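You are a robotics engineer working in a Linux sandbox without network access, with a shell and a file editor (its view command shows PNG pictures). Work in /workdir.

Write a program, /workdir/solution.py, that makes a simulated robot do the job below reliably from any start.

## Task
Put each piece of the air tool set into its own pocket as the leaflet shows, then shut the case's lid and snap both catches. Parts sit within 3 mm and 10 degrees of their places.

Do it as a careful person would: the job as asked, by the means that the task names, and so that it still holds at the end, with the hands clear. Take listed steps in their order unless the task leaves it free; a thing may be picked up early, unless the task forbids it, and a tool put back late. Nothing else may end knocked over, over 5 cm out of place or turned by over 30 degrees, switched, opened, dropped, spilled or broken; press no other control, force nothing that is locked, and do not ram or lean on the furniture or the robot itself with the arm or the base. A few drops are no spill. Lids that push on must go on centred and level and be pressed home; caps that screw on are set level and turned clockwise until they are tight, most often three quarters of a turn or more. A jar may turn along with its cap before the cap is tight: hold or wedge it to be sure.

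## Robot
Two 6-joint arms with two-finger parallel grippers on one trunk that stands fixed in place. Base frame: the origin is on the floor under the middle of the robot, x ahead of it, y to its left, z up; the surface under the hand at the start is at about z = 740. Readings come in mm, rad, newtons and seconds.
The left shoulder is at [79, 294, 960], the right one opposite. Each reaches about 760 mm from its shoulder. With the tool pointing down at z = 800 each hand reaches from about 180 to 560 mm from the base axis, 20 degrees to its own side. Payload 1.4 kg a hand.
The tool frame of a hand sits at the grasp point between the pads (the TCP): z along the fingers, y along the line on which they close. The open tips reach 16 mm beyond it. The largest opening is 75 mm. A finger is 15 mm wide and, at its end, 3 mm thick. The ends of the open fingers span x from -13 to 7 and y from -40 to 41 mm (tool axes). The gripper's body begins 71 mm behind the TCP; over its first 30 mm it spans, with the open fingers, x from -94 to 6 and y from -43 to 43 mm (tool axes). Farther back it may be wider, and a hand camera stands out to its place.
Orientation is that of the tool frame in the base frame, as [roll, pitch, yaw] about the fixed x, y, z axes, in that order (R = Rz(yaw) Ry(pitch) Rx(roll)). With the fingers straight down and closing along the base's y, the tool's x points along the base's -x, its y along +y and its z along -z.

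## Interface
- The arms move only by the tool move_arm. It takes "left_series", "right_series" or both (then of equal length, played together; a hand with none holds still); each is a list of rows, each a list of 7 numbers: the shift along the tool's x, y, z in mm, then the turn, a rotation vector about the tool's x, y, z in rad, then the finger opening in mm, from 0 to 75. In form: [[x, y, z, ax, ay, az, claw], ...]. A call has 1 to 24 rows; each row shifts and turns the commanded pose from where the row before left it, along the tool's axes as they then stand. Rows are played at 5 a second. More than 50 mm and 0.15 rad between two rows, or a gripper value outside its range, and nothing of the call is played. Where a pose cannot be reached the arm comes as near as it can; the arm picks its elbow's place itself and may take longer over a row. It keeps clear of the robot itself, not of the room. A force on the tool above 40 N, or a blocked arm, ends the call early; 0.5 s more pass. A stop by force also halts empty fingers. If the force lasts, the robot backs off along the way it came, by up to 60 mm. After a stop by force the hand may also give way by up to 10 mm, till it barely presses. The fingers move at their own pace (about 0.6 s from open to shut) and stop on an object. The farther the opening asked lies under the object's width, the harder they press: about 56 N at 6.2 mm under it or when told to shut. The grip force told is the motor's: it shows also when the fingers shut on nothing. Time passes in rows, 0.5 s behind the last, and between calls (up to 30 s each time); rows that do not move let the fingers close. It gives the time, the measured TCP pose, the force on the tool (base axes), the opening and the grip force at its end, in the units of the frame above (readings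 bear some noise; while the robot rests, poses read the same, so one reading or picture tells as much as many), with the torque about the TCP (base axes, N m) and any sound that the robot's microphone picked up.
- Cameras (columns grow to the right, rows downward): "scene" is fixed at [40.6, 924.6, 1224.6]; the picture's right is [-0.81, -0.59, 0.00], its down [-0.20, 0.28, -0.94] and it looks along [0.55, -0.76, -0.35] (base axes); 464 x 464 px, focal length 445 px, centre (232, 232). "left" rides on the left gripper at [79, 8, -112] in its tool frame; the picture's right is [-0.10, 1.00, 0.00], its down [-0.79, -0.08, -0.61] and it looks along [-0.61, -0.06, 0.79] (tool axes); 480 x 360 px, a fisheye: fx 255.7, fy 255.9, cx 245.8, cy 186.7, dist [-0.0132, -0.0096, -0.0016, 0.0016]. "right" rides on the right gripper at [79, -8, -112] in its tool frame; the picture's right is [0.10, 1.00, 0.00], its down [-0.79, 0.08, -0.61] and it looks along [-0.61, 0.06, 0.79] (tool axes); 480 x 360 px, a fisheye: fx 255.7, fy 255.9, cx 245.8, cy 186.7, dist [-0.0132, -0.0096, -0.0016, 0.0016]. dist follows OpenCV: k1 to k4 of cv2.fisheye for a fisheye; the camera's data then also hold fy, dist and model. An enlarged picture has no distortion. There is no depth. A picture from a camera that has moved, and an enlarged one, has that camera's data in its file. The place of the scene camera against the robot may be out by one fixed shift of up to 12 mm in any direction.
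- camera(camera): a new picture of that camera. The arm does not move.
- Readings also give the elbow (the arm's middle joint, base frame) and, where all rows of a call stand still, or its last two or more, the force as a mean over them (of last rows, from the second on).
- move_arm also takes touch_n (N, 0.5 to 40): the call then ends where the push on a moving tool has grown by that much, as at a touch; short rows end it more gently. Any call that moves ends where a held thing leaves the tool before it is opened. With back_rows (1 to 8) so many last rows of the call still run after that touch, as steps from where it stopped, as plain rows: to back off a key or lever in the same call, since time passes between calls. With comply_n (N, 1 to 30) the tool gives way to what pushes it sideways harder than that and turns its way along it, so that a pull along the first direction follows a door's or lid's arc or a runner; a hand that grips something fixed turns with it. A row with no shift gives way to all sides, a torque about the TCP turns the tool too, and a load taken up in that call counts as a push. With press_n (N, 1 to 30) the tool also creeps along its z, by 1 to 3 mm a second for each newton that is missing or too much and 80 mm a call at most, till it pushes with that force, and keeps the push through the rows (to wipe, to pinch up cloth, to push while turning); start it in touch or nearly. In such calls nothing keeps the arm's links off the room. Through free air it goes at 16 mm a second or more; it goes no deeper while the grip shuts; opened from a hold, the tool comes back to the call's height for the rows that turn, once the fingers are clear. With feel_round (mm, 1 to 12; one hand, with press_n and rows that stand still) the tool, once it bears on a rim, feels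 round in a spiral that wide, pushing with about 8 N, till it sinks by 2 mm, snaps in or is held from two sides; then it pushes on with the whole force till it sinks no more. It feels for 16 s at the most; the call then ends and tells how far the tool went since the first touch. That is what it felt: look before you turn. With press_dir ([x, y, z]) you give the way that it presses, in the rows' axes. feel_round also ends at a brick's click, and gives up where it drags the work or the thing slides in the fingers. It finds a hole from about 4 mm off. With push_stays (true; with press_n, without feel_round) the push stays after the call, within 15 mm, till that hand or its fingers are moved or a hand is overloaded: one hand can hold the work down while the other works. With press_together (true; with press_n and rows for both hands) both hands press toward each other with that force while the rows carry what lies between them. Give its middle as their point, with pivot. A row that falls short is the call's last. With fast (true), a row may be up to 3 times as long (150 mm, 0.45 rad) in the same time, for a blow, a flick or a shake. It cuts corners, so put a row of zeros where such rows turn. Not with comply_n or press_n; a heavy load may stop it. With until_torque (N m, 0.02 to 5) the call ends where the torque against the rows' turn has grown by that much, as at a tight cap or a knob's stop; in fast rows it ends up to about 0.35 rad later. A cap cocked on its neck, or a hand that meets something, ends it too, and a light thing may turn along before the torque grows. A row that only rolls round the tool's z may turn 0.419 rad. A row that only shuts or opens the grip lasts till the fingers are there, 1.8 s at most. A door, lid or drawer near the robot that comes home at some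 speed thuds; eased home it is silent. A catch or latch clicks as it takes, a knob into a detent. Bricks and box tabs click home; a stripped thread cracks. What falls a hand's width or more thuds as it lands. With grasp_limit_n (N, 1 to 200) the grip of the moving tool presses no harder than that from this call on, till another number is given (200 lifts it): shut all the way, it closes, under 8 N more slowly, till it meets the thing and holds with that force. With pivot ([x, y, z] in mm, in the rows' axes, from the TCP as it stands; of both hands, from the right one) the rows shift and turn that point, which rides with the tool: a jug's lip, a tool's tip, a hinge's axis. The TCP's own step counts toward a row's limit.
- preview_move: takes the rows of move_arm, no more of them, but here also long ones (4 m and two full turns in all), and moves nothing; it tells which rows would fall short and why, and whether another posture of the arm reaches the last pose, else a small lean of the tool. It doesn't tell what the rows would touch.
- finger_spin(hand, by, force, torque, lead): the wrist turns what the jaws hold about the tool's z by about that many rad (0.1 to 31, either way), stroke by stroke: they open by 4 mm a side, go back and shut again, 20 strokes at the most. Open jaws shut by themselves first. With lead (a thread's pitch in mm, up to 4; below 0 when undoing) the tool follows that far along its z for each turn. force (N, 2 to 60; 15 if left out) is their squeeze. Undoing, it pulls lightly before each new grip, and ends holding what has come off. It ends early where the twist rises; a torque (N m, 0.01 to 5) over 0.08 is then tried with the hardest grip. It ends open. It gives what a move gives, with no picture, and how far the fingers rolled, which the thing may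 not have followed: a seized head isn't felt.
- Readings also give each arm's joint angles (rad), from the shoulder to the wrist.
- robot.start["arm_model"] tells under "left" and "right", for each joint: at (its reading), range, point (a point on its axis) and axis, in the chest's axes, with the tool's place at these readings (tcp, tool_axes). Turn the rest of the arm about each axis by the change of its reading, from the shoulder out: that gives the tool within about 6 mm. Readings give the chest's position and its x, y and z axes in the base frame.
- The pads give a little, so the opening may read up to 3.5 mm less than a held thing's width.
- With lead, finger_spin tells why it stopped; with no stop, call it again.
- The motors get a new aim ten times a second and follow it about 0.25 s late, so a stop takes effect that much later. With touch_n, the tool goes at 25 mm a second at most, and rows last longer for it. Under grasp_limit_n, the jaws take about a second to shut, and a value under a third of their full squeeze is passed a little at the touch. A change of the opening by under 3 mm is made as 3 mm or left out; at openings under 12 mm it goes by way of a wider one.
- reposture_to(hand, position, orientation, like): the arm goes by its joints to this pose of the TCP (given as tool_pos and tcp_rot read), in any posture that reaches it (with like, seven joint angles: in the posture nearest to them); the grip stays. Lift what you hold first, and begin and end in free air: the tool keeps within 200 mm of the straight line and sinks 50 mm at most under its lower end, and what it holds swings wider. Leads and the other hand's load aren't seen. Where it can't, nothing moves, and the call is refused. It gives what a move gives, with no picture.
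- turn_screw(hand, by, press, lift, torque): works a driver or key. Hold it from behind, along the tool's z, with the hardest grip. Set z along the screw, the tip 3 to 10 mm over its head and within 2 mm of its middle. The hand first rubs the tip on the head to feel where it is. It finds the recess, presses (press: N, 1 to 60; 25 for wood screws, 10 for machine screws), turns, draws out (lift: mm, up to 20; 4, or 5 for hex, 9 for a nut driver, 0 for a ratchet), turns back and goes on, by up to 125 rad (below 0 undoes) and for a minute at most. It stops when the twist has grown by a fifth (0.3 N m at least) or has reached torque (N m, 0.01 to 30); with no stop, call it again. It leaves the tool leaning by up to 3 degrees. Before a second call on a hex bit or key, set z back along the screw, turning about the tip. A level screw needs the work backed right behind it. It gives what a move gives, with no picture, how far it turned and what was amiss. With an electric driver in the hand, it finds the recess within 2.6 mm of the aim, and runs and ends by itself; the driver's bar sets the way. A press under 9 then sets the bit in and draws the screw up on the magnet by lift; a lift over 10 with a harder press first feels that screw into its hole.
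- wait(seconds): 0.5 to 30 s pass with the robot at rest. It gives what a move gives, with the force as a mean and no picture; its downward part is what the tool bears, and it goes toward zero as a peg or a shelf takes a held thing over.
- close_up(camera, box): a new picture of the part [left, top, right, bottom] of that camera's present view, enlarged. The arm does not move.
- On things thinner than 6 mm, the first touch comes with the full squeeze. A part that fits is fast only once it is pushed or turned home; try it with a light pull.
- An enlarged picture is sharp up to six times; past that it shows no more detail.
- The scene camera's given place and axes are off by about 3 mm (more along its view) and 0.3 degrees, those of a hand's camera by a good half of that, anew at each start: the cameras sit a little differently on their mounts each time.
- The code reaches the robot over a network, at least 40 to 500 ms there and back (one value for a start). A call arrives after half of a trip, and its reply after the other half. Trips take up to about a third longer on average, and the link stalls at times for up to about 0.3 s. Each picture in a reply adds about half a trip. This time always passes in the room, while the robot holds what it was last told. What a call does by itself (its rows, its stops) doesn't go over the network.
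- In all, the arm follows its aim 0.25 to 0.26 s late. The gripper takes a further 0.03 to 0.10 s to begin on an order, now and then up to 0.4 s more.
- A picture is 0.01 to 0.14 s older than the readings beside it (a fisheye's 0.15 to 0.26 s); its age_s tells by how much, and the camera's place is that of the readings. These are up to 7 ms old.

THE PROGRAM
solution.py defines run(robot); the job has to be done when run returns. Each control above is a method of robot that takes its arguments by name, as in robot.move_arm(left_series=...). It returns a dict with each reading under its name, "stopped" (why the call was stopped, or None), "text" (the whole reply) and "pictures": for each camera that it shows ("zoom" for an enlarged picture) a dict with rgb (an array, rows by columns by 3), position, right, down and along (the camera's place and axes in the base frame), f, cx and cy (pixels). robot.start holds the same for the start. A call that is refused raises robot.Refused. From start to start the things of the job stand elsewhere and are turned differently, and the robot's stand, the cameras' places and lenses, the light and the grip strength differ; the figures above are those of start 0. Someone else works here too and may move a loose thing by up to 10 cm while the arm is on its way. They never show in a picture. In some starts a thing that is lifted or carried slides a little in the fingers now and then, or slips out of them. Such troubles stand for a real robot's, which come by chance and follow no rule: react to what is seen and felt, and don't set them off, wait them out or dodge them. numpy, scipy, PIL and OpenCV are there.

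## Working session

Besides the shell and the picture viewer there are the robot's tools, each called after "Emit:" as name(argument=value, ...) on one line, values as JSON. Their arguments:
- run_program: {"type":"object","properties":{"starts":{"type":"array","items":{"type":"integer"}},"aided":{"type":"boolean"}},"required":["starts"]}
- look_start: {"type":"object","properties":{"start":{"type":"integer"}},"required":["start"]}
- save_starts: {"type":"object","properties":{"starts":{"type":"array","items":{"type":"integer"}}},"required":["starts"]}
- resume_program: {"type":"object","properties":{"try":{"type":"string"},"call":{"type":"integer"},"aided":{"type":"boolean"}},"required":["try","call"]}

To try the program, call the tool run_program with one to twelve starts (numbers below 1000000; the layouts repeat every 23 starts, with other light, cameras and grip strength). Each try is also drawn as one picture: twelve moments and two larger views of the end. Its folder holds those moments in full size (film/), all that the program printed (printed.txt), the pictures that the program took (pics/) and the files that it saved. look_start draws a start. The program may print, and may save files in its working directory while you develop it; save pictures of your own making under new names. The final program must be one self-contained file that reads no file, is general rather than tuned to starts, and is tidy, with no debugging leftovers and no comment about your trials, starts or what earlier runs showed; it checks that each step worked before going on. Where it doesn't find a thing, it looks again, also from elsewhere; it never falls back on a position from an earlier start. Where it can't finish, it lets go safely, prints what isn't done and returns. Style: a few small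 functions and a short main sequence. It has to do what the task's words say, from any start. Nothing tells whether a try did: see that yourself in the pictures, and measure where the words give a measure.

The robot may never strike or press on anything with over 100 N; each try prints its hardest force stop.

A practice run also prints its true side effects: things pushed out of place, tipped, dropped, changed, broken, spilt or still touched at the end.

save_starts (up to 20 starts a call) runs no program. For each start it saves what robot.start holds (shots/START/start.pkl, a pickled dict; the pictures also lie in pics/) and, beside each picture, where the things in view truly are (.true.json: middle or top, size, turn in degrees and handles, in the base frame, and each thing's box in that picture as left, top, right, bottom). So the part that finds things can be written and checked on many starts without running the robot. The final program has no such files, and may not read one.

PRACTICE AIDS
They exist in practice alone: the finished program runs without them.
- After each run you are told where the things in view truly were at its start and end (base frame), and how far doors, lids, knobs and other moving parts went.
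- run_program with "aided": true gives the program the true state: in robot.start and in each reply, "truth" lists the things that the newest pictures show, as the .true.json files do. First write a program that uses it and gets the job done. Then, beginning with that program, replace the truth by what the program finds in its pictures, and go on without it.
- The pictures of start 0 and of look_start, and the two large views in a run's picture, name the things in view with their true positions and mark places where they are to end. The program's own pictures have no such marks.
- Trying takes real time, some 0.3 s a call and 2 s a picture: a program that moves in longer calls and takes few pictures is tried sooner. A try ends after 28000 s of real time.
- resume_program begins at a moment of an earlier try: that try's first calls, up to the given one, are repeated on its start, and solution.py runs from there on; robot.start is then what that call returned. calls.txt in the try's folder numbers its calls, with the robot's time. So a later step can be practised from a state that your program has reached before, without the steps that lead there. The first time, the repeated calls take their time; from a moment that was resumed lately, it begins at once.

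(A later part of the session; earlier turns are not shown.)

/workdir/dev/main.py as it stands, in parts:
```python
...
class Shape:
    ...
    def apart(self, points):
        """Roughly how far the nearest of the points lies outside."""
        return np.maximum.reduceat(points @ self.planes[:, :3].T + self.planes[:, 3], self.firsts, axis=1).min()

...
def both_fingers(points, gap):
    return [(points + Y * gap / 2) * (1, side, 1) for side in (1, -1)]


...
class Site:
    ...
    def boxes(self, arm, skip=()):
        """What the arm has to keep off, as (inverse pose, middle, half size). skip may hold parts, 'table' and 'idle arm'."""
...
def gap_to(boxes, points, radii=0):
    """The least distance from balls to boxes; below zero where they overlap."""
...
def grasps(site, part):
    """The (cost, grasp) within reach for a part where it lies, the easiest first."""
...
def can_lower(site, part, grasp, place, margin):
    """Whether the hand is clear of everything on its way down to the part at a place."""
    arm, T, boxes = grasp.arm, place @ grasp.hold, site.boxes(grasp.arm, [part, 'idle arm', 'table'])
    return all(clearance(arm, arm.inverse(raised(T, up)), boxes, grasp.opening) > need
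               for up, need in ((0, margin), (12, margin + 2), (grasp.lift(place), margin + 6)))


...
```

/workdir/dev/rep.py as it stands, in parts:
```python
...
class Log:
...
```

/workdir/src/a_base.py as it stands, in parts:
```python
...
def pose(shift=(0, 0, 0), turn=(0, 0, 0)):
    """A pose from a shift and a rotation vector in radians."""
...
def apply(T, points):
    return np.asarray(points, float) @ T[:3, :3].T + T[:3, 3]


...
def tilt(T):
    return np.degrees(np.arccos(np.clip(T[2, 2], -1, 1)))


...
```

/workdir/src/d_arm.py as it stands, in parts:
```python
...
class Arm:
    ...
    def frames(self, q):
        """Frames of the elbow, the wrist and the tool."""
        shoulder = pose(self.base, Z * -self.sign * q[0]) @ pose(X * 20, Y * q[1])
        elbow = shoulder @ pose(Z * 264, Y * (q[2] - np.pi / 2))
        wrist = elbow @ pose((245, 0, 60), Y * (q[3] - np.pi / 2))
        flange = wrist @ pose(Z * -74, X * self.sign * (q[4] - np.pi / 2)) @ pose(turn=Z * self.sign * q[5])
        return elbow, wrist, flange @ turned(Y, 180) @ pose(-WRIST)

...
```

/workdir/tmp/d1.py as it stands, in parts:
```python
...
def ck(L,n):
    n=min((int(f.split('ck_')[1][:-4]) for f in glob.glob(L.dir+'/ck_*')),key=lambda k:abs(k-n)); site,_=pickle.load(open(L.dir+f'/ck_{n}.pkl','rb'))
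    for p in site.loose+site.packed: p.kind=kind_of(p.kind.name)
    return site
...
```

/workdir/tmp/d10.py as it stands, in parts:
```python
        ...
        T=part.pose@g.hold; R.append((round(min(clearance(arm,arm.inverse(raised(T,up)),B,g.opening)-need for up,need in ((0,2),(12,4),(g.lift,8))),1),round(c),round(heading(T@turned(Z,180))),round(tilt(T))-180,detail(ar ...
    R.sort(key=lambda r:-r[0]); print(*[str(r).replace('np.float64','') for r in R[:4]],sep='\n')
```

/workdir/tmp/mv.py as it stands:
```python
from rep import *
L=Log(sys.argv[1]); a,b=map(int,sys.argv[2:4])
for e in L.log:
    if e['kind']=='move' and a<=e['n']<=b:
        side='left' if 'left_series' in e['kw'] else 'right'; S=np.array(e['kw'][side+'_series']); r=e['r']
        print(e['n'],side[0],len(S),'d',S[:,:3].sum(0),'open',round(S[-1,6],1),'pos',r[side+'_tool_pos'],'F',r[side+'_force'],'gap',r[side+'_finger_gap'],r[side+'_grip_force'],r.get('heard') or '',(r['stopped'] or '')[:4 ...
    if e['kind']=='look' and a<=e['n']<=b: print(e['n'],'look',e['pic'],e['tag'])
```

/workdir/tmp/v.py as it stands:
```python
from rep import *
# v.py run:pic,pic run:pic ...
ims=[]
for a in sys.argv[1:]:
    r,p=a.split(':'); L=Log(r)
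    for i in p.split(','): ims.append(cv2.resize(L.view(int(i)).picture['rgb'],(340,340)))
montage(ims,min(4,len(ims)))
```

Emit:
run_program(starts=[3,10,11,17], aided=true)

```text
start 3: the program ran to its end; ended at 1967 s after 928 calls; force stops 0; side effects: none; picture: runs/033_start3/film.png
truly, at the start (base frame, mm): blow gun middle [587.0, 433.0, 751.0], turned 73.0 degrees; dial gauge middle [532.0, -502.0, 752.0], turned 69.0 degrees; thread tape roll middle [599.0, -269.0, 749.0], turned -98.0 degrees; tire chuck middle [404.0, 255.0, 749.0], turned -105.0 degrees; quick coupler middle [561.0, -339.0, 762.0], turned 75.0 degrees; hex reducer middle [295.0, -235.0, 755.0], turned 32.0 degrees; quick coupler middle [598.0, -196.0, 762.0], turned -28.0 degrees; hex reducer middle [515.0, -302.0, 755.0], turned 20.0 degrees; steel nipple middle [614.0, -84.0, 760.0], turned 102.0 degrees; steel nipple middle [307.0, -481.0, 760.0], turned -85.0 degrees; steel nipple middle [433.0, -281.0, 760.0], turned -90.0 degrees; tee connector middle [464.0, 368.0, 748.0], turned -61.0 degrees; elbow connector middle [343.0, 274.0, 748.0], turned -101.0 degrees; straight connector middle [314.0, 140.0, 748.0], turned -168.0 degrees; left case catch middle [346.0, 85.0, 757.0], turned to 60.0 degrees (shut 0.0, open 60.0); air tool case middle [452.0, 0.0, 752.0], turned -90.0 degrees
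truly, at the end (base frame, mm): blow gun middle [483.0, 63.0, 766.0], turned -91.0 degrees; dial gauge middle [307.0, -415.0, 760.0], turned 56.0 degrees; thread tape roll middle [500.0, -101.0, 767.0], turned -97.0 degrees; tire chuck middle [393.0, 73.0, 768.0], turned -90.0 degrees; quick coupler middle [562.0, -339.0, 762.0], turned 77.0 degrees; hex reducer middle [295.0, -235.0, 755.0], turned 32.0 degrees; quick coupler middle [598.0, -196.0, 762.0], turned -28.0 degrees; hex reducer middle [540.0, -329.0, 755.0], turned -131.0 degrees; steel nipple middle [411.0, -3.0, 774.0], turned 150.0 degrees; steel nipple middle [391.0, -32.0, 774.0], turned -90.0 degrees; steel nipple middle [431.0, -33.0, 774.0], turned 30.0 degrees; tee connector middle [472.0, 41.0, 767.0], turned -91.0 degrees; elbow connector middle [430.0, 37.0, 767.0], turned -180.0 degrees; straight connector middle [425.0, 97.0, 768.0], turned 90.0 degrees
truly, parts that move: left case catch turns from 0 (shut) to 60 (open) degrees: 60 at the start, 60 to 60 on the way, 60 at the end; right case catch turns from 0 (shut) to 60 (open) degrees: 60 at the start, 60 to 60 on the way, 60 at the end; clear case lid turns from 0 (shut) to 108 (open) degrees: 108 at the start, 13.1 to 108 on the way, 108 at the end
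>> Setback: the elbow connector was let go.
>> Setback: the blow gun was let go.
>> Setback: the steel nipple was let go.
>> Setback: the tape roll was let go.
>> Setback: the dial gauge was let go.
>> Setback: the dial gauge cannot be brought to its pocket.
>> Setback: the dial gauge cannot be brought to its pocket.
>> Setback: the dial gauge cannot be brought to its pocket.
>> Setback: the dial gauge cannot be brought to its pocket.
>> Setback: the dial gauge cannot be brought to its pocket.
>> Setback: the dial gauge cannot be brought to its pocket.
>> Not done: pack the dial gauge, pack the hex reducer, pack the quick coupler, check the pockets, shut the lid, snap the left catch, snap the right catch
real 1411.33 cpu 414.33 calls 928 pics 337

start 10: the program ran to its end; ended at 1398 s after 604 calls; force stops 0; side effects: none; picture: runs/033_start10/film.png
truly, at the start (base frame, mm): blow gun middle [638.0, 146.0, 751.0], turned 136.0 degrees; dial gauge middle [387.0, -420.0, 752.0], turned 45.0 degrees; thread tape roll middle [347.0, -320.0, 749.0], turned -121.0 degrees; tire chuck middle [365.0, 178.0, 749.0], turned -103.0 degrees; quick coupler middle [520.0, -273.0, 762.0], turned -38.0 degrees; hex reducer middle [706.0, -418.0, 755.0], turned -157.0 degrees; quick coupler middle [306.0, -413.0, 762.0], turned 49.0 degrees; hex reducer middle [569.0, -308.0, 755.0], turned 40.0 degrees; steel nipple middle [531.0, -545.0, 760.0], turned -160.0 degrees; steel nipple middle [288.0, 20.0, 760.0], turned -165.0 degrees; steel nipple middle [528.0, -385.0, 760.0], turned -33.0 degrees; tee connector middle [355.0, 308.0, 748.0], turned -14.0 degrees; elbow connector middle [403.0, 445.0, 748.0], turned -150.0 degrees; straight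 connector middle [524.0, 256.0, 748.0], turned 29.0 degrees; left case catch middle [346.0, 35.0, 757.0], turned to 60.0 degrees (shut 0.0, open 60.0); air tool case middle [451.0, -50.0, 752.0], turned -90.0 degrees
truly, at the end (base frame, mm): blow gun middle [485.0, 14.0, 766.0], turned -90.0 degrees; dial gauge middle [491.0, -88.0, 766.0], turned -89.0 degrees; thread tape roll middle [501.0, -151.0, 767.0], turned -8.0 degrees; tire chuck middle [392.0, 24.0, 768.0], turned -90.0 degrees; quick coupler middle [395.0, -162.0, 770.0], turned 1.0 degrees; hex reducer middle [396.0, -122.0, 772.0], turned -151.0 degrees; quick coupler middle [444.0, -162.0, 770.0], turned 88.0 degrees; hex reducer middle [443.0, -121.0, 772.0], turned -30.0 degrees; steel nipple middle [392.0, -83.0, 774.0], turned -89.0 degrees; steel nipple middle [412.0, -53.0, 774.0], turned -90.0 degrees; steel nipple middle [430.0, -84.0, 774.0], turned 29.0 degrees; tee connector middle [473.0, -8.0, 767.0], turned -90.0 degrees; elbow connector middle [430.0, -14.0, 767.0], turned -90.0 degrees; straight connector middle [425.0, 48.0, 768.0], turned -90.0 degrees
truly, parts that move: left case catch turns from 0 (shut) to 60 (open) degrees: 60 at the start, 0.1 to 60 on the way, 0.1 at the end; right case catch turns from 0 (shut) to 60 (open) degrees: 60 at the start, -0 to 60 on the way, -0 at the end; clear case lid turns from 0 (shut) to 108 (open) degrees: 108 at the start, -0 to 108 on the way, -0 at the end
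>> Setback: the elbow connector was let go.
>> Setback: the jaws missed the blow gun.
>> Setback: the blow gun slipped out of the jaws.
>> Setback: the steel nipple was let go.
>> Setback: the tape roll was let go.
>> Setback: the dial gauge was let go.
>> Setback: the hex reducer was let go.
>> The case is packed, shut and snapped.
real 1057.00 cpu 284.04 calls 604 pics 232

start 11: the program ran to its end; ended at 1662 s after 698 calls; force stops 0; side effects: none; picture: runs/033_start11/film.png
truly, at the start (base frame, mm): blow gun middle [520.0, 327.0, 751.0], turned 168.0 degrees; dial gauge middle [377.0, -158.0, 752.0], turned 82.0 degrees; thread tape roll middle [632.0, 29.0, 749.0], turned -125.0 degrees; tire chuck middle [348.0, 350.0, 749.0], turned -64.0 degrees; quick coupler middle [315.0, -336.0, 762.0], turned 145.0 degrees; hex reducer middle [688.0, -173.0, 755.0], turned -167.0 degrees; quick coupler middle [296.0, -40.0, 762.0], turned -141.0 degrees; hex reducer middle [599.0, -143.0, 755.0], turned 75.0 degrees; steel nipple middle [508.0, -276.0, 760.0], turned -36.0 degrees; steel nipple middle [400.0, -102.0, 760.0], turned -83.0 degrees; steel nipple middle [301.0, 4.0, 760.0], turned -86.0 degrees; tee connector middle [578.0, 561.0, 748.0], turned 114.0 degrees; elbow connector middle [296.0, 170.0, 748.0], turned 25.0 degrees; straight connector middle [501.0, 489.0, 748.0], turned 93.0 degrees; left case catch middle [346.0, 185.0, 757.0], turned to 60.0 degrees (shut 0.0, open 60.0); air tool case middle [452.0, 100.0, 752.0], turned -90.0 degrees
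truly, at the end (base frame, mm): blow gun middle [482.0, 160.0, 766.0], turned -90.0 degrees; dial gauge middle [377.0, -158.0, 752.0], turned 82.0 degrees; thread tape roll middle [632.0, 29.0, 749.0], turned -125.0 degrees; tire chuck middle [392.0, 168.0, 768.0], turned -90.0 degrees; quick coupler middle [315.0, -336.0, 762.0], turned 145.0 degrees; hex reducer middle [688.0, -173.0, 755.0], turned -167.0 degrees; quick coupler middle [296.0, -40.0, 762.0], turned -141.0 degrees; hex reducer middle [599.0, -143.0, 755.0], turned 75.0 degrees; steel nipple middle [409.0, 94.0, 774.0], turned -89.0 degrees; steel nipple middle [389.0, 62.0, 774.0], turned -89.0 degrees; steel nipple middle [427.0, 63.0, 774.0], turned -151.0 degrees; tee connector middle [470.0, 137.0, 767.0], turned -90.0 degrees; elbow connector middle [427.0, 133.0, 767.0], turned -89.0 degrees; straight connector middle [422.0, 194.0, 768.0], turned 89.0 degrees; left case catch middle [343.0, 180.0, 757.0], turned to 60.0 degrees (shut 0.0, open 60.0)
truly, parts that move: left case catch turns from 0 (shut) to 60 (open) degrees: 60 at the start, 60 to 60 on the way, 60 at the end; right case catch turns from 0 (shut) to 60 (open) degrees: 60 at the start, 60 to 60 on the way, 60 at the end; clear case lid turns from 0 (shut) to 108 (open) degrees: 108 at the start, 11.8 to 108 on the way, 108 at the end
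>> Setback: the tee connector was let go.
>> Setback: the blow gun was let go.
>> Setback: the blow gun does not go into its pocket.
>> Setback: the steel nipple was let go.
>> Setback: an arm was stopped: a pose is out of reach.
>> Setback: an arm was stopped: a pose is out of reach.
>> Setback: an arm was stopped: a pose is out of reach.
>> Setback: an arm was stopped: a pose is out of reach.
>> Setback: an arm was stopped: a pose is out of reach.
>> Setback: an arm was stopped: a pose is out of reach.
>> Setback: an arm was stopped: a pose is out of reach.
>> Not done: pack the tape roll, pack the dial gauge, pack the hex reducer, pack the quick coupler, check the pockets, shut the lid, snap the left catch, snap the right catch
real 1237.52 cpu 257.01 calls 698 pics 233

start 17: the program ran to its end; ended at 6335 s after 1982 calls; force stops 0; side effects: none; picture: runs/033_start17/film.png
truly, at the start (base frame, mm): blow gun middle [532.0, 232.0, 751.0], turned 96.0 degrees; dial gauge middle [513.0, -433.0, 752.0], turned 55.0 degrees; thread tape roll middle [601.0, -117.0, 749.0], turned 53.0 degrees; tire chuck middle [392.0, 330.0, 749.0], turned -72.0 degrees; quick coupler middle [518.0, -281.0, 762.0], turned -110.0 degrees; hex reducer middle [251.0, -60.0, 755.0], turned 128.0 degrees; quick coupler middle [336.0, -228.0, 762.0], turned 162.0 degrees; hex reducer middle [276.0, -434.0, 755.0], turned -116.0 degrees; steel nipple middle [324.0, -298.0, 760.0], turned -51.0 degrees; steel nipple middle [299.0, -186.0, 760.0], turned -70.0 degrees; steel nipple middle [405.0, -393.0, 760.0], turned -165.0 degrees; tee connector middle [276.0, 378.0, 748.0], turned -81.0 degrees; elbow connector middle [334.0, 199.0, 748.0], turned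 26.0 degrees; straight connector middle [260.0, 56.0, 748.0], turned 18.0 degrees; left case catch middle [296.0, 85.0, 757.0], turned to 60.0 degrees (shut 0.0, open 60.0); air tool case middle [402.0, 0.0, 752.0], turned -90.0 degrees
truly, at the end (base frame, mm): blow gun middle [434.0, 64.0, 766.0], turned -90.0 degrees; dial gauge middle [513.0, -433.0, 752.0], turned 55.0 degrees; thread tape roll middle [601.0, -117.0, 749.0], turned 53.0 degrees; tire chuck middle [341.0, 74.0, 770.0], turned -89.0 degrees; quick coupler middle [518.0, -281.0, 762.0], turned -110.0 degrees; hex reducer middle [251.0, -60.0, 755.0], turned 128.0 degrees; quick coupler middle [336.0, -228.0, 762.0], turned 162.0 degrees; hex reducer middle [276.0, -434.0, 755.0], turned -116.0 degrees; steel nipple middle [324.0, -298.0, 760.0], turned -51.0 degrees; steel nipple middle [258.0, -215.0, 748.0], turned -45.0 degrees; steel nipple middle [405.0, -393.0, 760.0], turned -165.0 degrees; tee connector middle [423.0, 42.0, 767.0], turned -90.0 degrees; elbow connector middle [378.0, 35.0, 767.0], turned -90.0 degrees; straight connector middle [376.0, 97.0, 768.0], turned 89.0 degrees
truly, parts that move: left case catch turns from 0 (shut) to 60 (open) degrees: 60 at the start, 55.6 to 60 on the way, 56.3 at the end; right case catch turns from 0 (shut) to 60 (open) degrees: 60 at the start, 60 to 60 on the way, 60 at the end; clear case lid turns from 0 (shut) to 108 (open) degrees: 108 at the start, 14.3 to 108 on the way, 108 at the end
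>> Setback: the tire chuck was let go.
>> Setback: the blow gun was let go.
>> Setback: the steel nipple was let go.
>> Setback: the right hand finds no place to look from.
>> Setback: the steel nipple cannot be brought to its pocket.
>> Setback: the steel nipple cannot be brought to its pocket.
>> Setback: the steel nipple cannot be brought to its pocket.
>> Setback: the steel nipple cannot be brought to its pocket.
>> Setback: the right hand finds no place to look from.
>> Not done: pack the steel nipple, pack the tape roll, pack the dial gauge, pack the hex reducer, pack the quick coupler, check the pockets, shut the lid, snap the left catch, snap the right catch
real 5385.98 cpu 3017.36 calls 1982 pics 955
```

```bash
cd /workdir; grep -n "FORCED\|JUDGE\|SUSPECTS\|Setback\|NOT SEATED" runs/033_start3/notes.txt | cut -d: -f2- | sed 's/  */ /g; s/np.float64//g; s/array//g' | cut -c1-200 | head -24; echo; W=130 ./n 033_start3 520 720 | grep -v "case met\|load pic" | head -40
```

```text
[96] FORCED DROP elbow connector [389.2 82.2 865. ]
[96] >> Setback: the elbow connector was let go.
[104] JUDGE pic 52 elbow connector [389.2 82.2 772. ] False [(0.79, 37), (0.77, 26), (0.68, 31)] loose [] TRUE [384.0, -29.0, 772.0] 180
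[106] SUSPECTS pic 53 elbow connector [389.2 82.2 772. ] [(1.57, 7), (1.54, 9), (0.92, 34)] [([380.2, -27.9, 770.8]), ([411. , 93.5, 769.3])]
[113] JUDGE pic 56 elbow connector [380.2 -27.9 770.8] True [(1.48, 0), (1.48, 0), (1.48, 0)] loose [(([380. , -27.7, 772.7]), 0)] TRUE [384.0, -29.0, 772.0] 180
[182] FORCED DROP blow gun [553.3 415.1 769. ]
[182] >> Setback: the blow gun was let go.
[191] JUDGE pic 83 blow gun [553.3 415.1 748. ] True [(1.54, 1), (1.54, 1), (1.54, 1)] loose [] TRUE [555.0, 409.0, 751.0] 0
[276] FORCED DROP steel nipple [ 411.3 -302.6 819.5]
[276] >> Setback: the steel nipple was let go.
[285] JUDGE pic 127 steel nipple [ 411.3 -302.6 748. ] True [(1.06, 92), (1.06, 92), (0.71, 72)] loose [(([ 433.4, -346.8, 748.3]), 90)] TRUE [437.0, -347.0, 748.0] 90
[399] FORCED DROP tape roll [502.9 -87.7 854.2]
[399] >> Setback: the tape roll was let go.
[407] JUDGE pic 165 tape roll [502.9 -87.7 772. ] True [(1.61, 2), (1.61, 2), (1.61, 2)] loose [(([ 510.3, -112.9, 772.8]), 2)] TRUE [515.0, -114.0, 773.0] 0
[437] FORCED DROP dial gauge [ 502.4 -232. 927.5]
[437] >> Setback: the dial gauge was let go.
[445] JUDGE pic 179 dial gauge [ 502.4 -232. 748. ] False [] loose [] TRUE [385.0, -160.0, 762.0] 121
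[447] SUSPECTS pic 180 dial gauge [ 502.4 -232. 748. ] [(1.03, 168), (1.03, 115), (1.01, 127)] [([ 398.9, -155.9, 751.3]), ([ 396.8, -165.5, 779.2])]
[453] JUDGE pic 183 dial gauge [ 398.9 -155.9 751.3] True [(1.65, 124), (1.64, 124), (1.64, 124)] loose [(([ 380. , -160. , 762.6]), 124)] TRUE [385.0, -160.0, 762.0] 121
[528] >> Setback: the dial gauge cannot be brought to its pocket.
[607] >> Setback: the dial gauge cannot be brought to its pocket.
[685] >> Setback: the dial gauge cannot be brought to its pocket.
[768] >> Setback: the dial gauge cannot be brought to its pocket.
[847] >> Setback: the dial gauge cannot be brought to its pocket.

[523] SET DOWN [ 287.2 -417. ] -120.00 tilt 90
[528] >> Setback: the dial gauge cannot be brought to its pocket.
[531] RELOCATE pic 208 right met 0.98 [449.8 1.5] 0.14
[533] again pic 209 dial gauge (array([-0.2, 2.5, 0. ]), 2)
[535] again pic 210 dial gauge (array([ 1.8, -1.3, 0. ]), 0)
[535] PICK dial gauge right [ 303.9 -413.7 762.1] z0 27.30 yaw -29 pitch 0 tilt 92 w 50 t 1207.60
[541] SET DOWN [ 287.2 -417. ] -120.00 tilt 90
[548] again pic 214 dial gauge (array([0.7, 1.8, 0. ]), 2)
[550] again pic 215 dial gauge (array([ 2.1, -1.1, 0. ]), 1)
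[550] PICK dial gauge right [ 305. -414.3 762. ] z0 27.29 yaw -29 pitch 0 tilt 93 w 50 t 1236.50
[556] SET DOWN [ 287.3 -417. ] -120.00 tilt 90
[563] again pic 219 dial gauge (array([0.5, 1.7, 0. ]), 2)
[565] again pic 220 dial gauge (array([ 0.7, -1. , 0. ]), 0)
[565] PICK dial gauge right [ 303.5 -414.3 762.2] z0 27.28 yaw -29 pitch -1 tilt 92 w 50 t 1264.20
[571] SET DOWN [ 287.2 -417. ] -120.00 tilt 90
[578] again pic 224 dial gauge (array([0.8, 2.7, 0. ]), 2)
[580] again pic 225 dial gauge (array([ 1.7, -1.1, 0. ]), 0)
[580] PICK dial gauge right [ 304.7 -413.5 761.9] z0 27.15 yaw -29 pitch 0 tilt 93 w 50 t 1292.20
[586] SET DOWN [ 287.2 -417. ] -120.00 tilt 90
[593] again pic 229 dial gauge (array([0.7, 0.7, 0. ]), 2)
[595] again pic 230 dial gauge (array([ 0.6, -0.9, 0. ]), 0)
[595] PICK dial gauge right [ 303.5 -415.2 762. ] z0 26.98 yaw -29 pitch -1 tilt 91 w 50 t 1321.40
[602] SET DOWN [ 287.3 -416.9] -120.00 tilt 90
[607] >> Setback: the dial gauge cannot be brought to its pocket.
[610] RELOCATE pic 234 right met 0.98 [449.9 1.2] 0.12
[612] again pic 235 dial gauge (array([1. , 1.4, 0. ]), 3)
[614] again pic 236 dial gauge (array([-0.1, -0.7, 0. ]), -1)
[614] PICK dial gauge right [ 303.2 -414.3 762.3] z0 27.29 yaw -29 pitch -2 tilt 91 w 50 t 1358.90
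[620] SET DOWN [ 287.2 -417. ] -120.00 tilt 90
[627] again pic 240 dial gauge (array([0.2, 1.9, 0. ]), 2)
[629] again pic 241 dial gauge (array([ 2.2, -1.3, 0. ]), 1)
[629] PICK dial gauge right [ 304.6 -414.4 762. ] z0 27.26 yaw -29 pitch 1 tilt 93 w 50 t 1388.00
[635] SET DOWN [ 287.2 -417. ] -120.00 tilt 90
[642] again pic 245 dial gauge (array([-0.1, 2. , 0. ]), 2)
[644] again pic 246 dial gauge (array([ 0.4, -0.8, 0. ]), 0)
[644] PICK dial gauge right [ 302.6 -413.9 762. ] z0 26.93 yaw -30 pitch -2 tilt 91 w 50 t 1416.20
[650] SET DOWN [ 287.2 -417. ] -120.00 tilt 90
[657] again pic 250 dial gauge (array([1.3, 1.6, 0. ]), 2)
[659] again pic 251 dial gauge (array([ 1.5, -1.1, 0. ]), 0)
[659] PICK dial gauge right [ 305.1 -414.5 761.8] z0 26.95 yaw -30 pitch 0 tilt 92 w 50 t 1445.30
```

```bash
cd /workdir; grep -n "FORCED\|JUDGE\|SUSPECTS\|Setback\|NOT SEATED\|reply" runs/033_start11/notes.txt | cut -d: -f2- | sed 's/  */ /g; s/np.float64//g; s/array//g' | cut -c1-220 | head -24; echo;  grep -n "FORCED\|JUDGE\|SUSPECTS\|Setback\|NOT SEATED\|reply" runs/033_start17/notes.txt | cut -d: -f2- | sed 's/  */ /g; s/np.float64//g; s/array//g' | cut -c1-200 | head -24
```

```text
[141] FORCED DROP tee connector [496.3 501.8 787.3]
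[141] >> Setback: the tee connector was let go.
[150] JUDGE pic 73 tee connector [496.3 501.8 748. ] True [(1.71, 1), (1.67, 1), (1.66, 1)] loose [] TRUE [514.0, 506.0, 748.0] 0
[202] FORCED DROP blow gun [510.6 416.2 775.4]
[202] >> Setback: the blow gun was let go.
[211] JUDGE pic 94 blow gun [510.6 416.2 748. ] True [(1.48, 1), (1.48, 1), (1.45, 1)] loose [] TRUE [519.0, 394.0, 751.0] 0
[284] >> Setback: the blow gun does not go into its pocket.
[325] FORCED DROP steel nipple [ 495.2 -160.8 829.5]
[325] >> Setback: the steel nipple was let go.
[334] JUDGE pic 145 steel nipple [ 495.2 -160.8 748. ] False [] loose [] TRUE [432.0, -237.0, 748.0] 90
[336] SUSPECTS pic 146 steel nipple [ 495.2 -160.8 748. ] [(0.98, 108), (0.91, 6), (0.84, 22)] [([ 439.7, -232.4, 748.8]), ([404.8, -98.3, 758.8])]
[342] JUDGE pic 149 steel nipple [ 439.7 -232.4 748.8] True [(1.14, 90), (1.14, 90), (0.83, 86)] loose [(([ 441. , -231.2, 748.4]), 90)] TRUE [432.0, -237.0, 748.0] 90
[593] reply: None ['left hand out of reach, approached as far as the arm can: row 3 (row 3: the arm would meet the other arm; short by 12.0 mm and 0.035 rad)', 'the left forearm leant on something, up to 8 N']
[593] >> Setback: an arm was stopped: a pose is out of reach.
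[594] reply: None ['left hand out of reach, approached as far as the arm can: row 8 (row 8: the arm would meet the other arm; short by 5.0 mm and 0.0 rad)', 'the left forearm leant on something, up to 7 N']
[595] reply: None ['the left forearm leant on something, up to 8 N']
[609] reply: None ['left hand out of reach, approached as far as the arm can: row 2 (row 2: the arm would meet the other arm; short by 17.0 mm and 0.035 rad)', 'the left forearm leant on something, up to 8 N']
[609] >> Setback: an arm was stopped: a pose is out of reach.
[610] reply: None ['the left forearm leant on something, up to 7 N']
[625] reply: None ['left hand out of reach, approached as far as the arm can: row 2 (row 2: the arm would meet the other arm; short by 10.0 mm and 0.017 rad)', 'the left forearm leant on something, up to 6 N']
[625] >> Setback: an arm was stopped: a pose is out of reach.
[626] reply: None ['the left forearm leant on something, up to 6 N']
[641] reply: None ['left hand out of reach, approached as far as the arm can: row 2 (row 2: the arm would meet the other arm; short by 12.0 mm and 0.035 rad)', 'the left forearm leant on something, up to 10 N']
[641] >> Setback: an arm was stopped: a pose is out of reach.

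[133] JUDGE pic 64 tire chuck [378.3 347.4 748. ] False [(0.73, 5), (0.67, 7), (0.58, 1)] loose [] TRUE [426.0, 433.0, 749.0] 169
[135] SUSPECTS pic 65 tire chuck [378.3 347.4 748. ] [] []
[137] SUSPECTS pic 66 tire chuck [300. 360. 750.] [(1.28, 1)] [([405.6, 449.5, 750.5])]
[143] JUDGE pic 69 tire chuck [405.6 449.5 750.5] True [(1.51, 1), (1.49, 1), (1.48, 0)] loose [] TRUE [426.0, 433.0, 749.0] 169
[153] reply: None ['heard: thud']
[153] FORCED DROP tire chuck [414.7 213.3 884.4]
[153] >> Setback: the tire chuck was let go.
[161] JUDGE pic 76 tire chuck [414.7 213.3 748. ] True [(1.49, 0), (1.49, 0), (1.48, 0)] loose [] TRUE [435.0, 210.0, 749.0] 128
[214] reply: None ['heard: thud']
[214] FORCED DROP blow gun [440.2 240.7 844. ]
[214] >> Setback: the blow gun was let go.
[222] JUDGE pic 93 blow gun [440.2 240.7 748. ] True [(1.52, 3), (1.51, 3), (1.46, 3)] loose [] TRUE [450.0, 265.0, 751.0] 0
[275] reply: None ['heard: thud']
[275] FORCED DROP steel nipple [ 312.6 -152.6 844. ]
[275] >> Setback: the steel nipple was let go.
[284] JUDGE pic 125 steel nipple [ 312.6 -152.6 748. ] False [(0.3, 52), (0.3, 90)] loose [] TRUE [258.0, -215.0, 748.0] 90
[286] SUSPECTS pic 126 steel nipple [ 312.6 -152.6 748. ] [(1.37, 137), (1.24, 133), (1.14, 41)] [([387.2, -99.6, 774.5]), ([387.4, -62.8, 773.5]), ([ 339.1, -105.7, 783.3])]
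[292] JUDGE pic 129 steel nipple [387.2 -99.6 774.5] False [(0.77, 132), (0.66, 49), (0.62, 48)] loose [] TRUE [258.0, -215.0, 748.0] 90
[298] JUDGE pic 132 steel nipple [387.4 -62.8 773.5] False [(0.62, 142), (0.61, 42), (0.56, 23)] loose [] TRUE [258.0, -215.0, 748.0] 90
[304] JUDGE pic 135 steel nipple [ 339.1 -105.7 783.3] False [(0.93, 131), (0.91, 132), (0.88, 129)] loose [] TRUE [258.0, -215.0, 748.0] 90
[306] SUSPECTS pic 136 steel nipple [ 300. -180. 750.] [(1.28, 139), (1.22, 135), (1.09, 139)] [([ 343.4, -103.1, 773.6]), ([ 389.7, -104.3, 775.5]), ([343.2, -65.9, 775.5])]
[312] JUDGE pic 139 steel nipple [ 343.4 -103.1 773.6] False [(0.97, 131), (0.96, 131), (0.92, 131)] loose [] TRUE [258.0, -215.0, 748.0] 90
[318] JUDGE pic 142 steel nipple [ 389.7 -104.3 775.5] False [(0.79, 131), (0.74, 134), (0.72, 137)] loose [] TRUE [258.0, -215.0, 748.0] 90
[324] JUDGE pic 145 steel nipple [343.2 -65.9 775.5] False [(0.62, 156), (0.59, 50), (0.59, 42)] loose [] TRUE [258.0, -215.0, 748.0] 90
```

```bash
cd /workdir; W=150 ./n 033_start3 453 523 | grep -v "case met" | head -24; cat tmp/d1.py | head -20; ./py tmp/v.py 033_start3:183,209,210 033_start17:126,136 033_start11:233
```

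```text
[453] JUDGE pic 183 dial gauge [ 398.9 -155.9 751.3] True [(1.65, 124), (1.64, 124), (1.64, 124)] loose [(array([ 380. , -160. , 762.6]), 124)] TRUE [
[455] again pic 184 dial gauge (array([0.4, 0.3, 0. ]), 0)
[455] PICK dial gauge right [ 380.4 -159.7 762.6] z0 33.18 yaw 70 pitch -3 tilt 121 w 50 t 1010.70
[462] load pic 186 met 0.81 n 1 gap 48.20 grip [ 3.8 0.1 0.1 1. -4.7 -0.9]
[462] SET DOWN [ 378.4 -409.1] -150.00 tilt 90
[465] load pic 187 met 0.91 n 2 gap 48.20 grip [ 3.8 0.1 0.1 1. -4.7 -0.9]
[470] again pic 188 dial gauge (array([2.4, 1.6, 0. ]), 4)
[472] again pic 189 dial gauge (array([ 0.2, -1.3, 0. ]), 0)
[472] PICK dial gauge right [ 394.9 -414.7 762.7] z0 27.79 yaw -57 pitch -1 tilt 92 w 50 t 1062.80
[478] load pic 191 met 0.98 n 1 gap 47.80 grip [ 1.3 -0.1 -0.4 -0.1 -1. 0.4]
[478] SET DOWN [ 378.3 -409.2] -150.00 tilt 90
[480] load pic 192 met 0.98 n 2 gap 47.80 grip [ 1.3 -0.1 -0.4 -0.1 -1. 0.4]
[485] again pic 193 dial gauge (array([ 1.6, -0.7, 0. ]), 3)
[487] again pic 194 dial gauge (array([ 1.2, -1.2, 0. ]), 0)
[487] PICK dial gauge right [ 395. -416.9 762. ] z0 27.11 yaw -59 pitch -1 tilt 92 w 50 t 1106.80
[493] load pic 196 met 0.97 n 1 gap 48.00 grip [-0.2 -0. -1.4 0. -0.9 0.1]
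[493] SET DOWN [ 287.2 -417. ] -120.00 tilt 90
[495] load pic 197 met 0.96 n 2 gap 48.00 grip [-0.2 -0. -1.4 0. -0.9 0.1]
[500] again pic 198 dial gauge (array([-0.2, 1.1, 0. ]), 2)
[502] again pic 199 dial gauge (array([ 1.9, -1.2, 0. ]), 0)
[502] PICK dial gauge right [ 304. -415.1 762.1] z0 27.33 yaw -29 pitch 0 tilt 93 w 50 t 1142.40
[508] load pic 201 met 0.96 n 1 gap 48.00 grip [ 0. -0.1 -0. 0.2 -0.7 0.3]
[508] SET DOWN [ 287.2 -417. ] -120.00 tilt 90
[510] load pic 202 met 0.97 n 2 gap 48.00 grip [ 0. -0.1 -0. 0.2 -0.7 0.3]
from rep import *
def ck(L,n):
    n=min((int(f.split('ck_')[1][:-4]) for f in glob.glob(L.dir+'/ck_*')),key=lambda k:abs(k-n)); site,_=pickle.load(open(L.dir+f'/ck_{n}.pkl','rb'))
    for p in site.loose+site.packed: p.kind=kind_of(p.kind.name)
    return site
if __name__=='__main__':
  for run,n,name,pics in (('024_start5',69,'straight',(40,41)),('024_start2',216,'nipple',(90,91,92))):
    L=Log(run); site=ck(L,n); part=[p for p in site.loose if name in p.kind.name][0]; print(part.middle,heading(part.pose))
    for pic in pics:
        v=L.view(pic); v.screens.append((TRAY,site.case)); print(pic,v.wood,v.eye)
        for s,k,T,_ in candidates(v,part.middle,part.kind.radius+45,KINDS):
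            T2,m=fit(v,k.shape,T,(4,4,.2,.3,.3,10)); print('  ',k.name,round(s,2),apply(T,k.shape.middle),round(heading(T)),round(m,2),apply(T2,k.shape.middle))
        print('   logged',[(f['name'][:5],round(f['met'],2)) for f in L.fits(pic)])
(680, 1360, 3)
```

View /workdir/tmp/a.png

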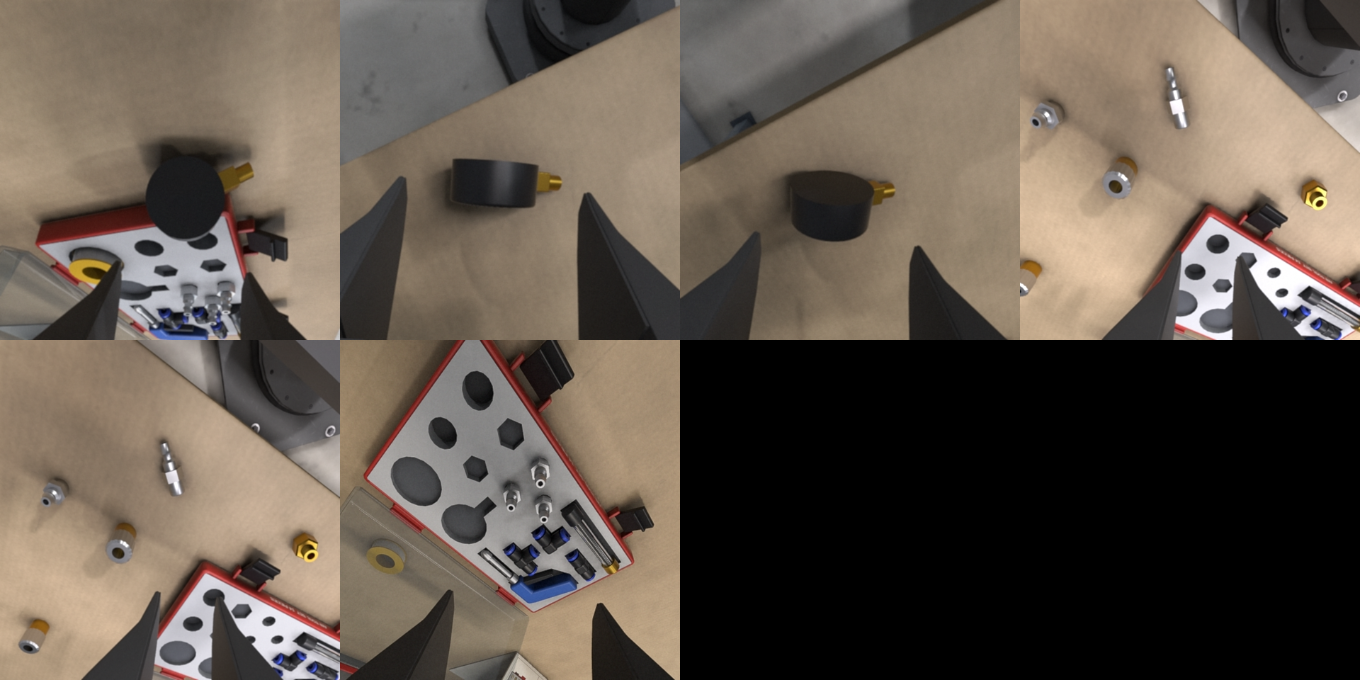

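```bash
cd /workdir; cat > tmp/g5.py <<'E'
from d1 import *
class FakeArm:
    def __init__(s,v): s.v=v
    def look(s,*a): return s.v
L=Log('033_start3'); site=ck(L,531); part=[p for p in site.loose if 'gauge' in p.kind.name][0]
print(tilt(part.pose),np.degrees(np.arcsin(part.pose[2,0])))
G=grasps(site,part); print(len(G))
from collections import Counter
C=Counter()
for c,g in G:
    T=part.pose@g.hold; pitch=round(np.degrees(np.arctan2(T[2,0],-T[2,2]))); roll=round(np.degrees(np.arcsin(T[2,1])))
    f=apply(g.hold,np.vstack(both_fingers(FINGER_SKIN,g.opening))); ap=part.kind.shape.apart(f)
    a=np.degrees(np.arccos(-g.hold[2,2]))
    if a<62: C[(abs(roll),round(a,-1),round(ap),g.arm.side[0],can_lower(site,part,g,part.pose,.5))]+=1
print(sorted(C.items()))
E
./py tmp/g5.py; W=170 ./n 033_start11 560 596 | grep -v "case met\|load pic"; ./py tmp/mv.py 033_start11 590 595
```

```text
90.0 30.010077581479848
95
[((0, np.float64(60.0), 6, 'r', True), 1), ((0, np.float64(60.0), 7, 'r', True), 1), ((10, np.float64(60.0), 2, 'r', True), 1), ((10, np.float64(60.0), 6, 'r', True), 1)]
[560] again pic 216 steel nipple (array([-2.8, -0.3, 0. ]), -359)
[560] PICK steel nipple right [ 514.2 -250.3 760.5] z0 0.00 yaw 1 pitch -15 tilt 0 w 16.40 t 1213.30
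[566] INSERT yaw 62 pitch -15 q [0.86, 1.14, 0.85, 0.89, 1.51, -0.22] z -10.00
[584] SEATED pic 226 steel nipple met 0.85 [-0.7 0.3 0. ] mid [-43.6 -1.8 10.5] TRUE [-41. -2. 10.] yaw 0 tilt 0 case [452.0, 
[586] RELOCATE pic 227 right met 1.00 [451.3 107.2] 1.18
[589] SWING right 108.00 15 gap 49.90
[593] reply: None ['left hand out of reach, approached as far as the arm can: row 3 (row 3: the arm would meet the other arm; short by 12.0 mm and 0.035 rad)', 'the left 
[593] >> Setback: an arm was stopped: a pose is out of reach.
[594] reply: None ['left hand out of reach, approached as far as the arm can: row 8 (row 8: the arm would meet the other arm; short by 5.0 mm and 0.0 rad)', 'the left for
[594] SWING right 15 108.00 gap 49.90
[595] reply: None ['the left forearm leant on something, up to 8 N']
590 r 24 d [ 166.6    2.6 -175.8] open 0.0 pos [374.2, 92.6, 861.2] F [2.0, 3.3, 1.1] gap 49.9 9.8  
591 r 5 d [32.8 -1.3 11.7] open 0.0 pos [359.1, 92.0, 830.8] F [0.4, 0.6, 0.8] gap 49.9 9.4  
592 l 24 d [-366.7 -370.6  487.8] open 75.0 pos [645.7, 102.2, 839.1] F [-12.9, 1.2, 0.2] gap 75.1 0.0  
593 l 9 d [ -7.7 -30.5  63.1] open 75.0 pos [638.1, 59.1, 818.4] F [1.6, 1.5, 1.3] gap 75.1 0.1  
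594 l 9 d [-37.9   0.7 -26.5] open 75.0 pos [637.7, 58.9, 861.2] F [-8.5, 3.4, 0.4] gap 75.1 0.1  
595 l 24 d [ 424.2  280.6 -509.7] open 75.0 pos [212.6, 505.1, 1003.4] F [0.6, 0.1, 0.7] gap 75.1 0.0  
```

```bash
cd /workdir; cat > tmp/g5.py <<'E'
from d1 import *
L=Log('033_start11'); site=ck(L,593); l,r=site.arms
print(site.lid,site.holder.side,site.case[:2,3])
for a in site.arms:
    e,w,t=a.frames(a.q); print(a.side,a.q.round(2).tolist(),'elbow',e[:3,3],'wrist',w[:3,3],'tool',t[:3,3],'err',np.degrees(a.errors[:6]))
B=site.boxes(l); e,w,t=l.frames(l.q)
names={'fore':(apply(e,[(x,0,60) for x in range(40,250,40)]),48),'wrist':(apply(w,WRIST_SKIN),0),'palm':(apply(t,PALM_SKIN),0),'upper':(np.linspace(l.base,e[:3,3],8),45)}
for n,(p,rad) in names.items(): print(n,[round(gap_to([b[i:i+1] for b in B],p,rad)) for i in range(16)])
import glob; print([f for f in glob.glob(L.dir+'/film/*')])
E
./py tmp/g5.py
```

```text
15 right [451.3 107.2]
left [0.21, 1.3, 0.6, 0.71, 0.75, -0.91] elbow [ 328.4  241.5 1029.4] wrist [ 573.9  188.1 1006.2] tool [635.5  74.  809.4] err [-1.  -0.8  0.4  1.1  0.5 -0. ]
right [1.09, 0.72, 1.52, 0.47, 2.23, 0.92] elbow [ 149.  -127.7 1158.6] wrist [ 254.2   76.  1053.5] tool [353.3 104.9 836.6] err [ 2.5 -0.5 -0.9 -1.6  3.3 -1. ]
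fore [99, 99, 99, 99, 99, 99, 99, 99, 99, 99, 99, 99, 85, 38, 64, 99]
wrist [99, 99, 99, 99, 99, 99, 99, 99, 99, 99, 99, 99, 99, 99, 99, 99]
palm [99, 99, 99, 99, 50, 32, 99, 99, 99, 99, 99, 59, 99, 99, 99, 99]
upper [57, -11, -106, 99, 99, 99, 99, 99, 99, 99, 99, 99, 70, -4, 39, 96]
['/workdir/runs/033_start11/film/01_46s.png', '/workdir/runs/033_start11/film/03_138s.png', '/workdir/runs/033_start11/film/09_1150s.png', '/workdir/runs/033_start11/film/06_543s.png', '/workdir/runs/033_start11/film/11_1662s.png', '/workdir/runs/033_start11/film/00_0s.png', '/workdir/runs/033_start11/film/10_1423s.png', '/workdir/runs/033_start11/film/08_983s.png', '/workdir/runs/033_start11/film/07_838s.png', '/workdir/runs/033_start11/film/02_92s.png', '/workdir/runs/033_start11/film/04_220s.png', '/workdir/runs/033_start11/film/05_348s.png']
```

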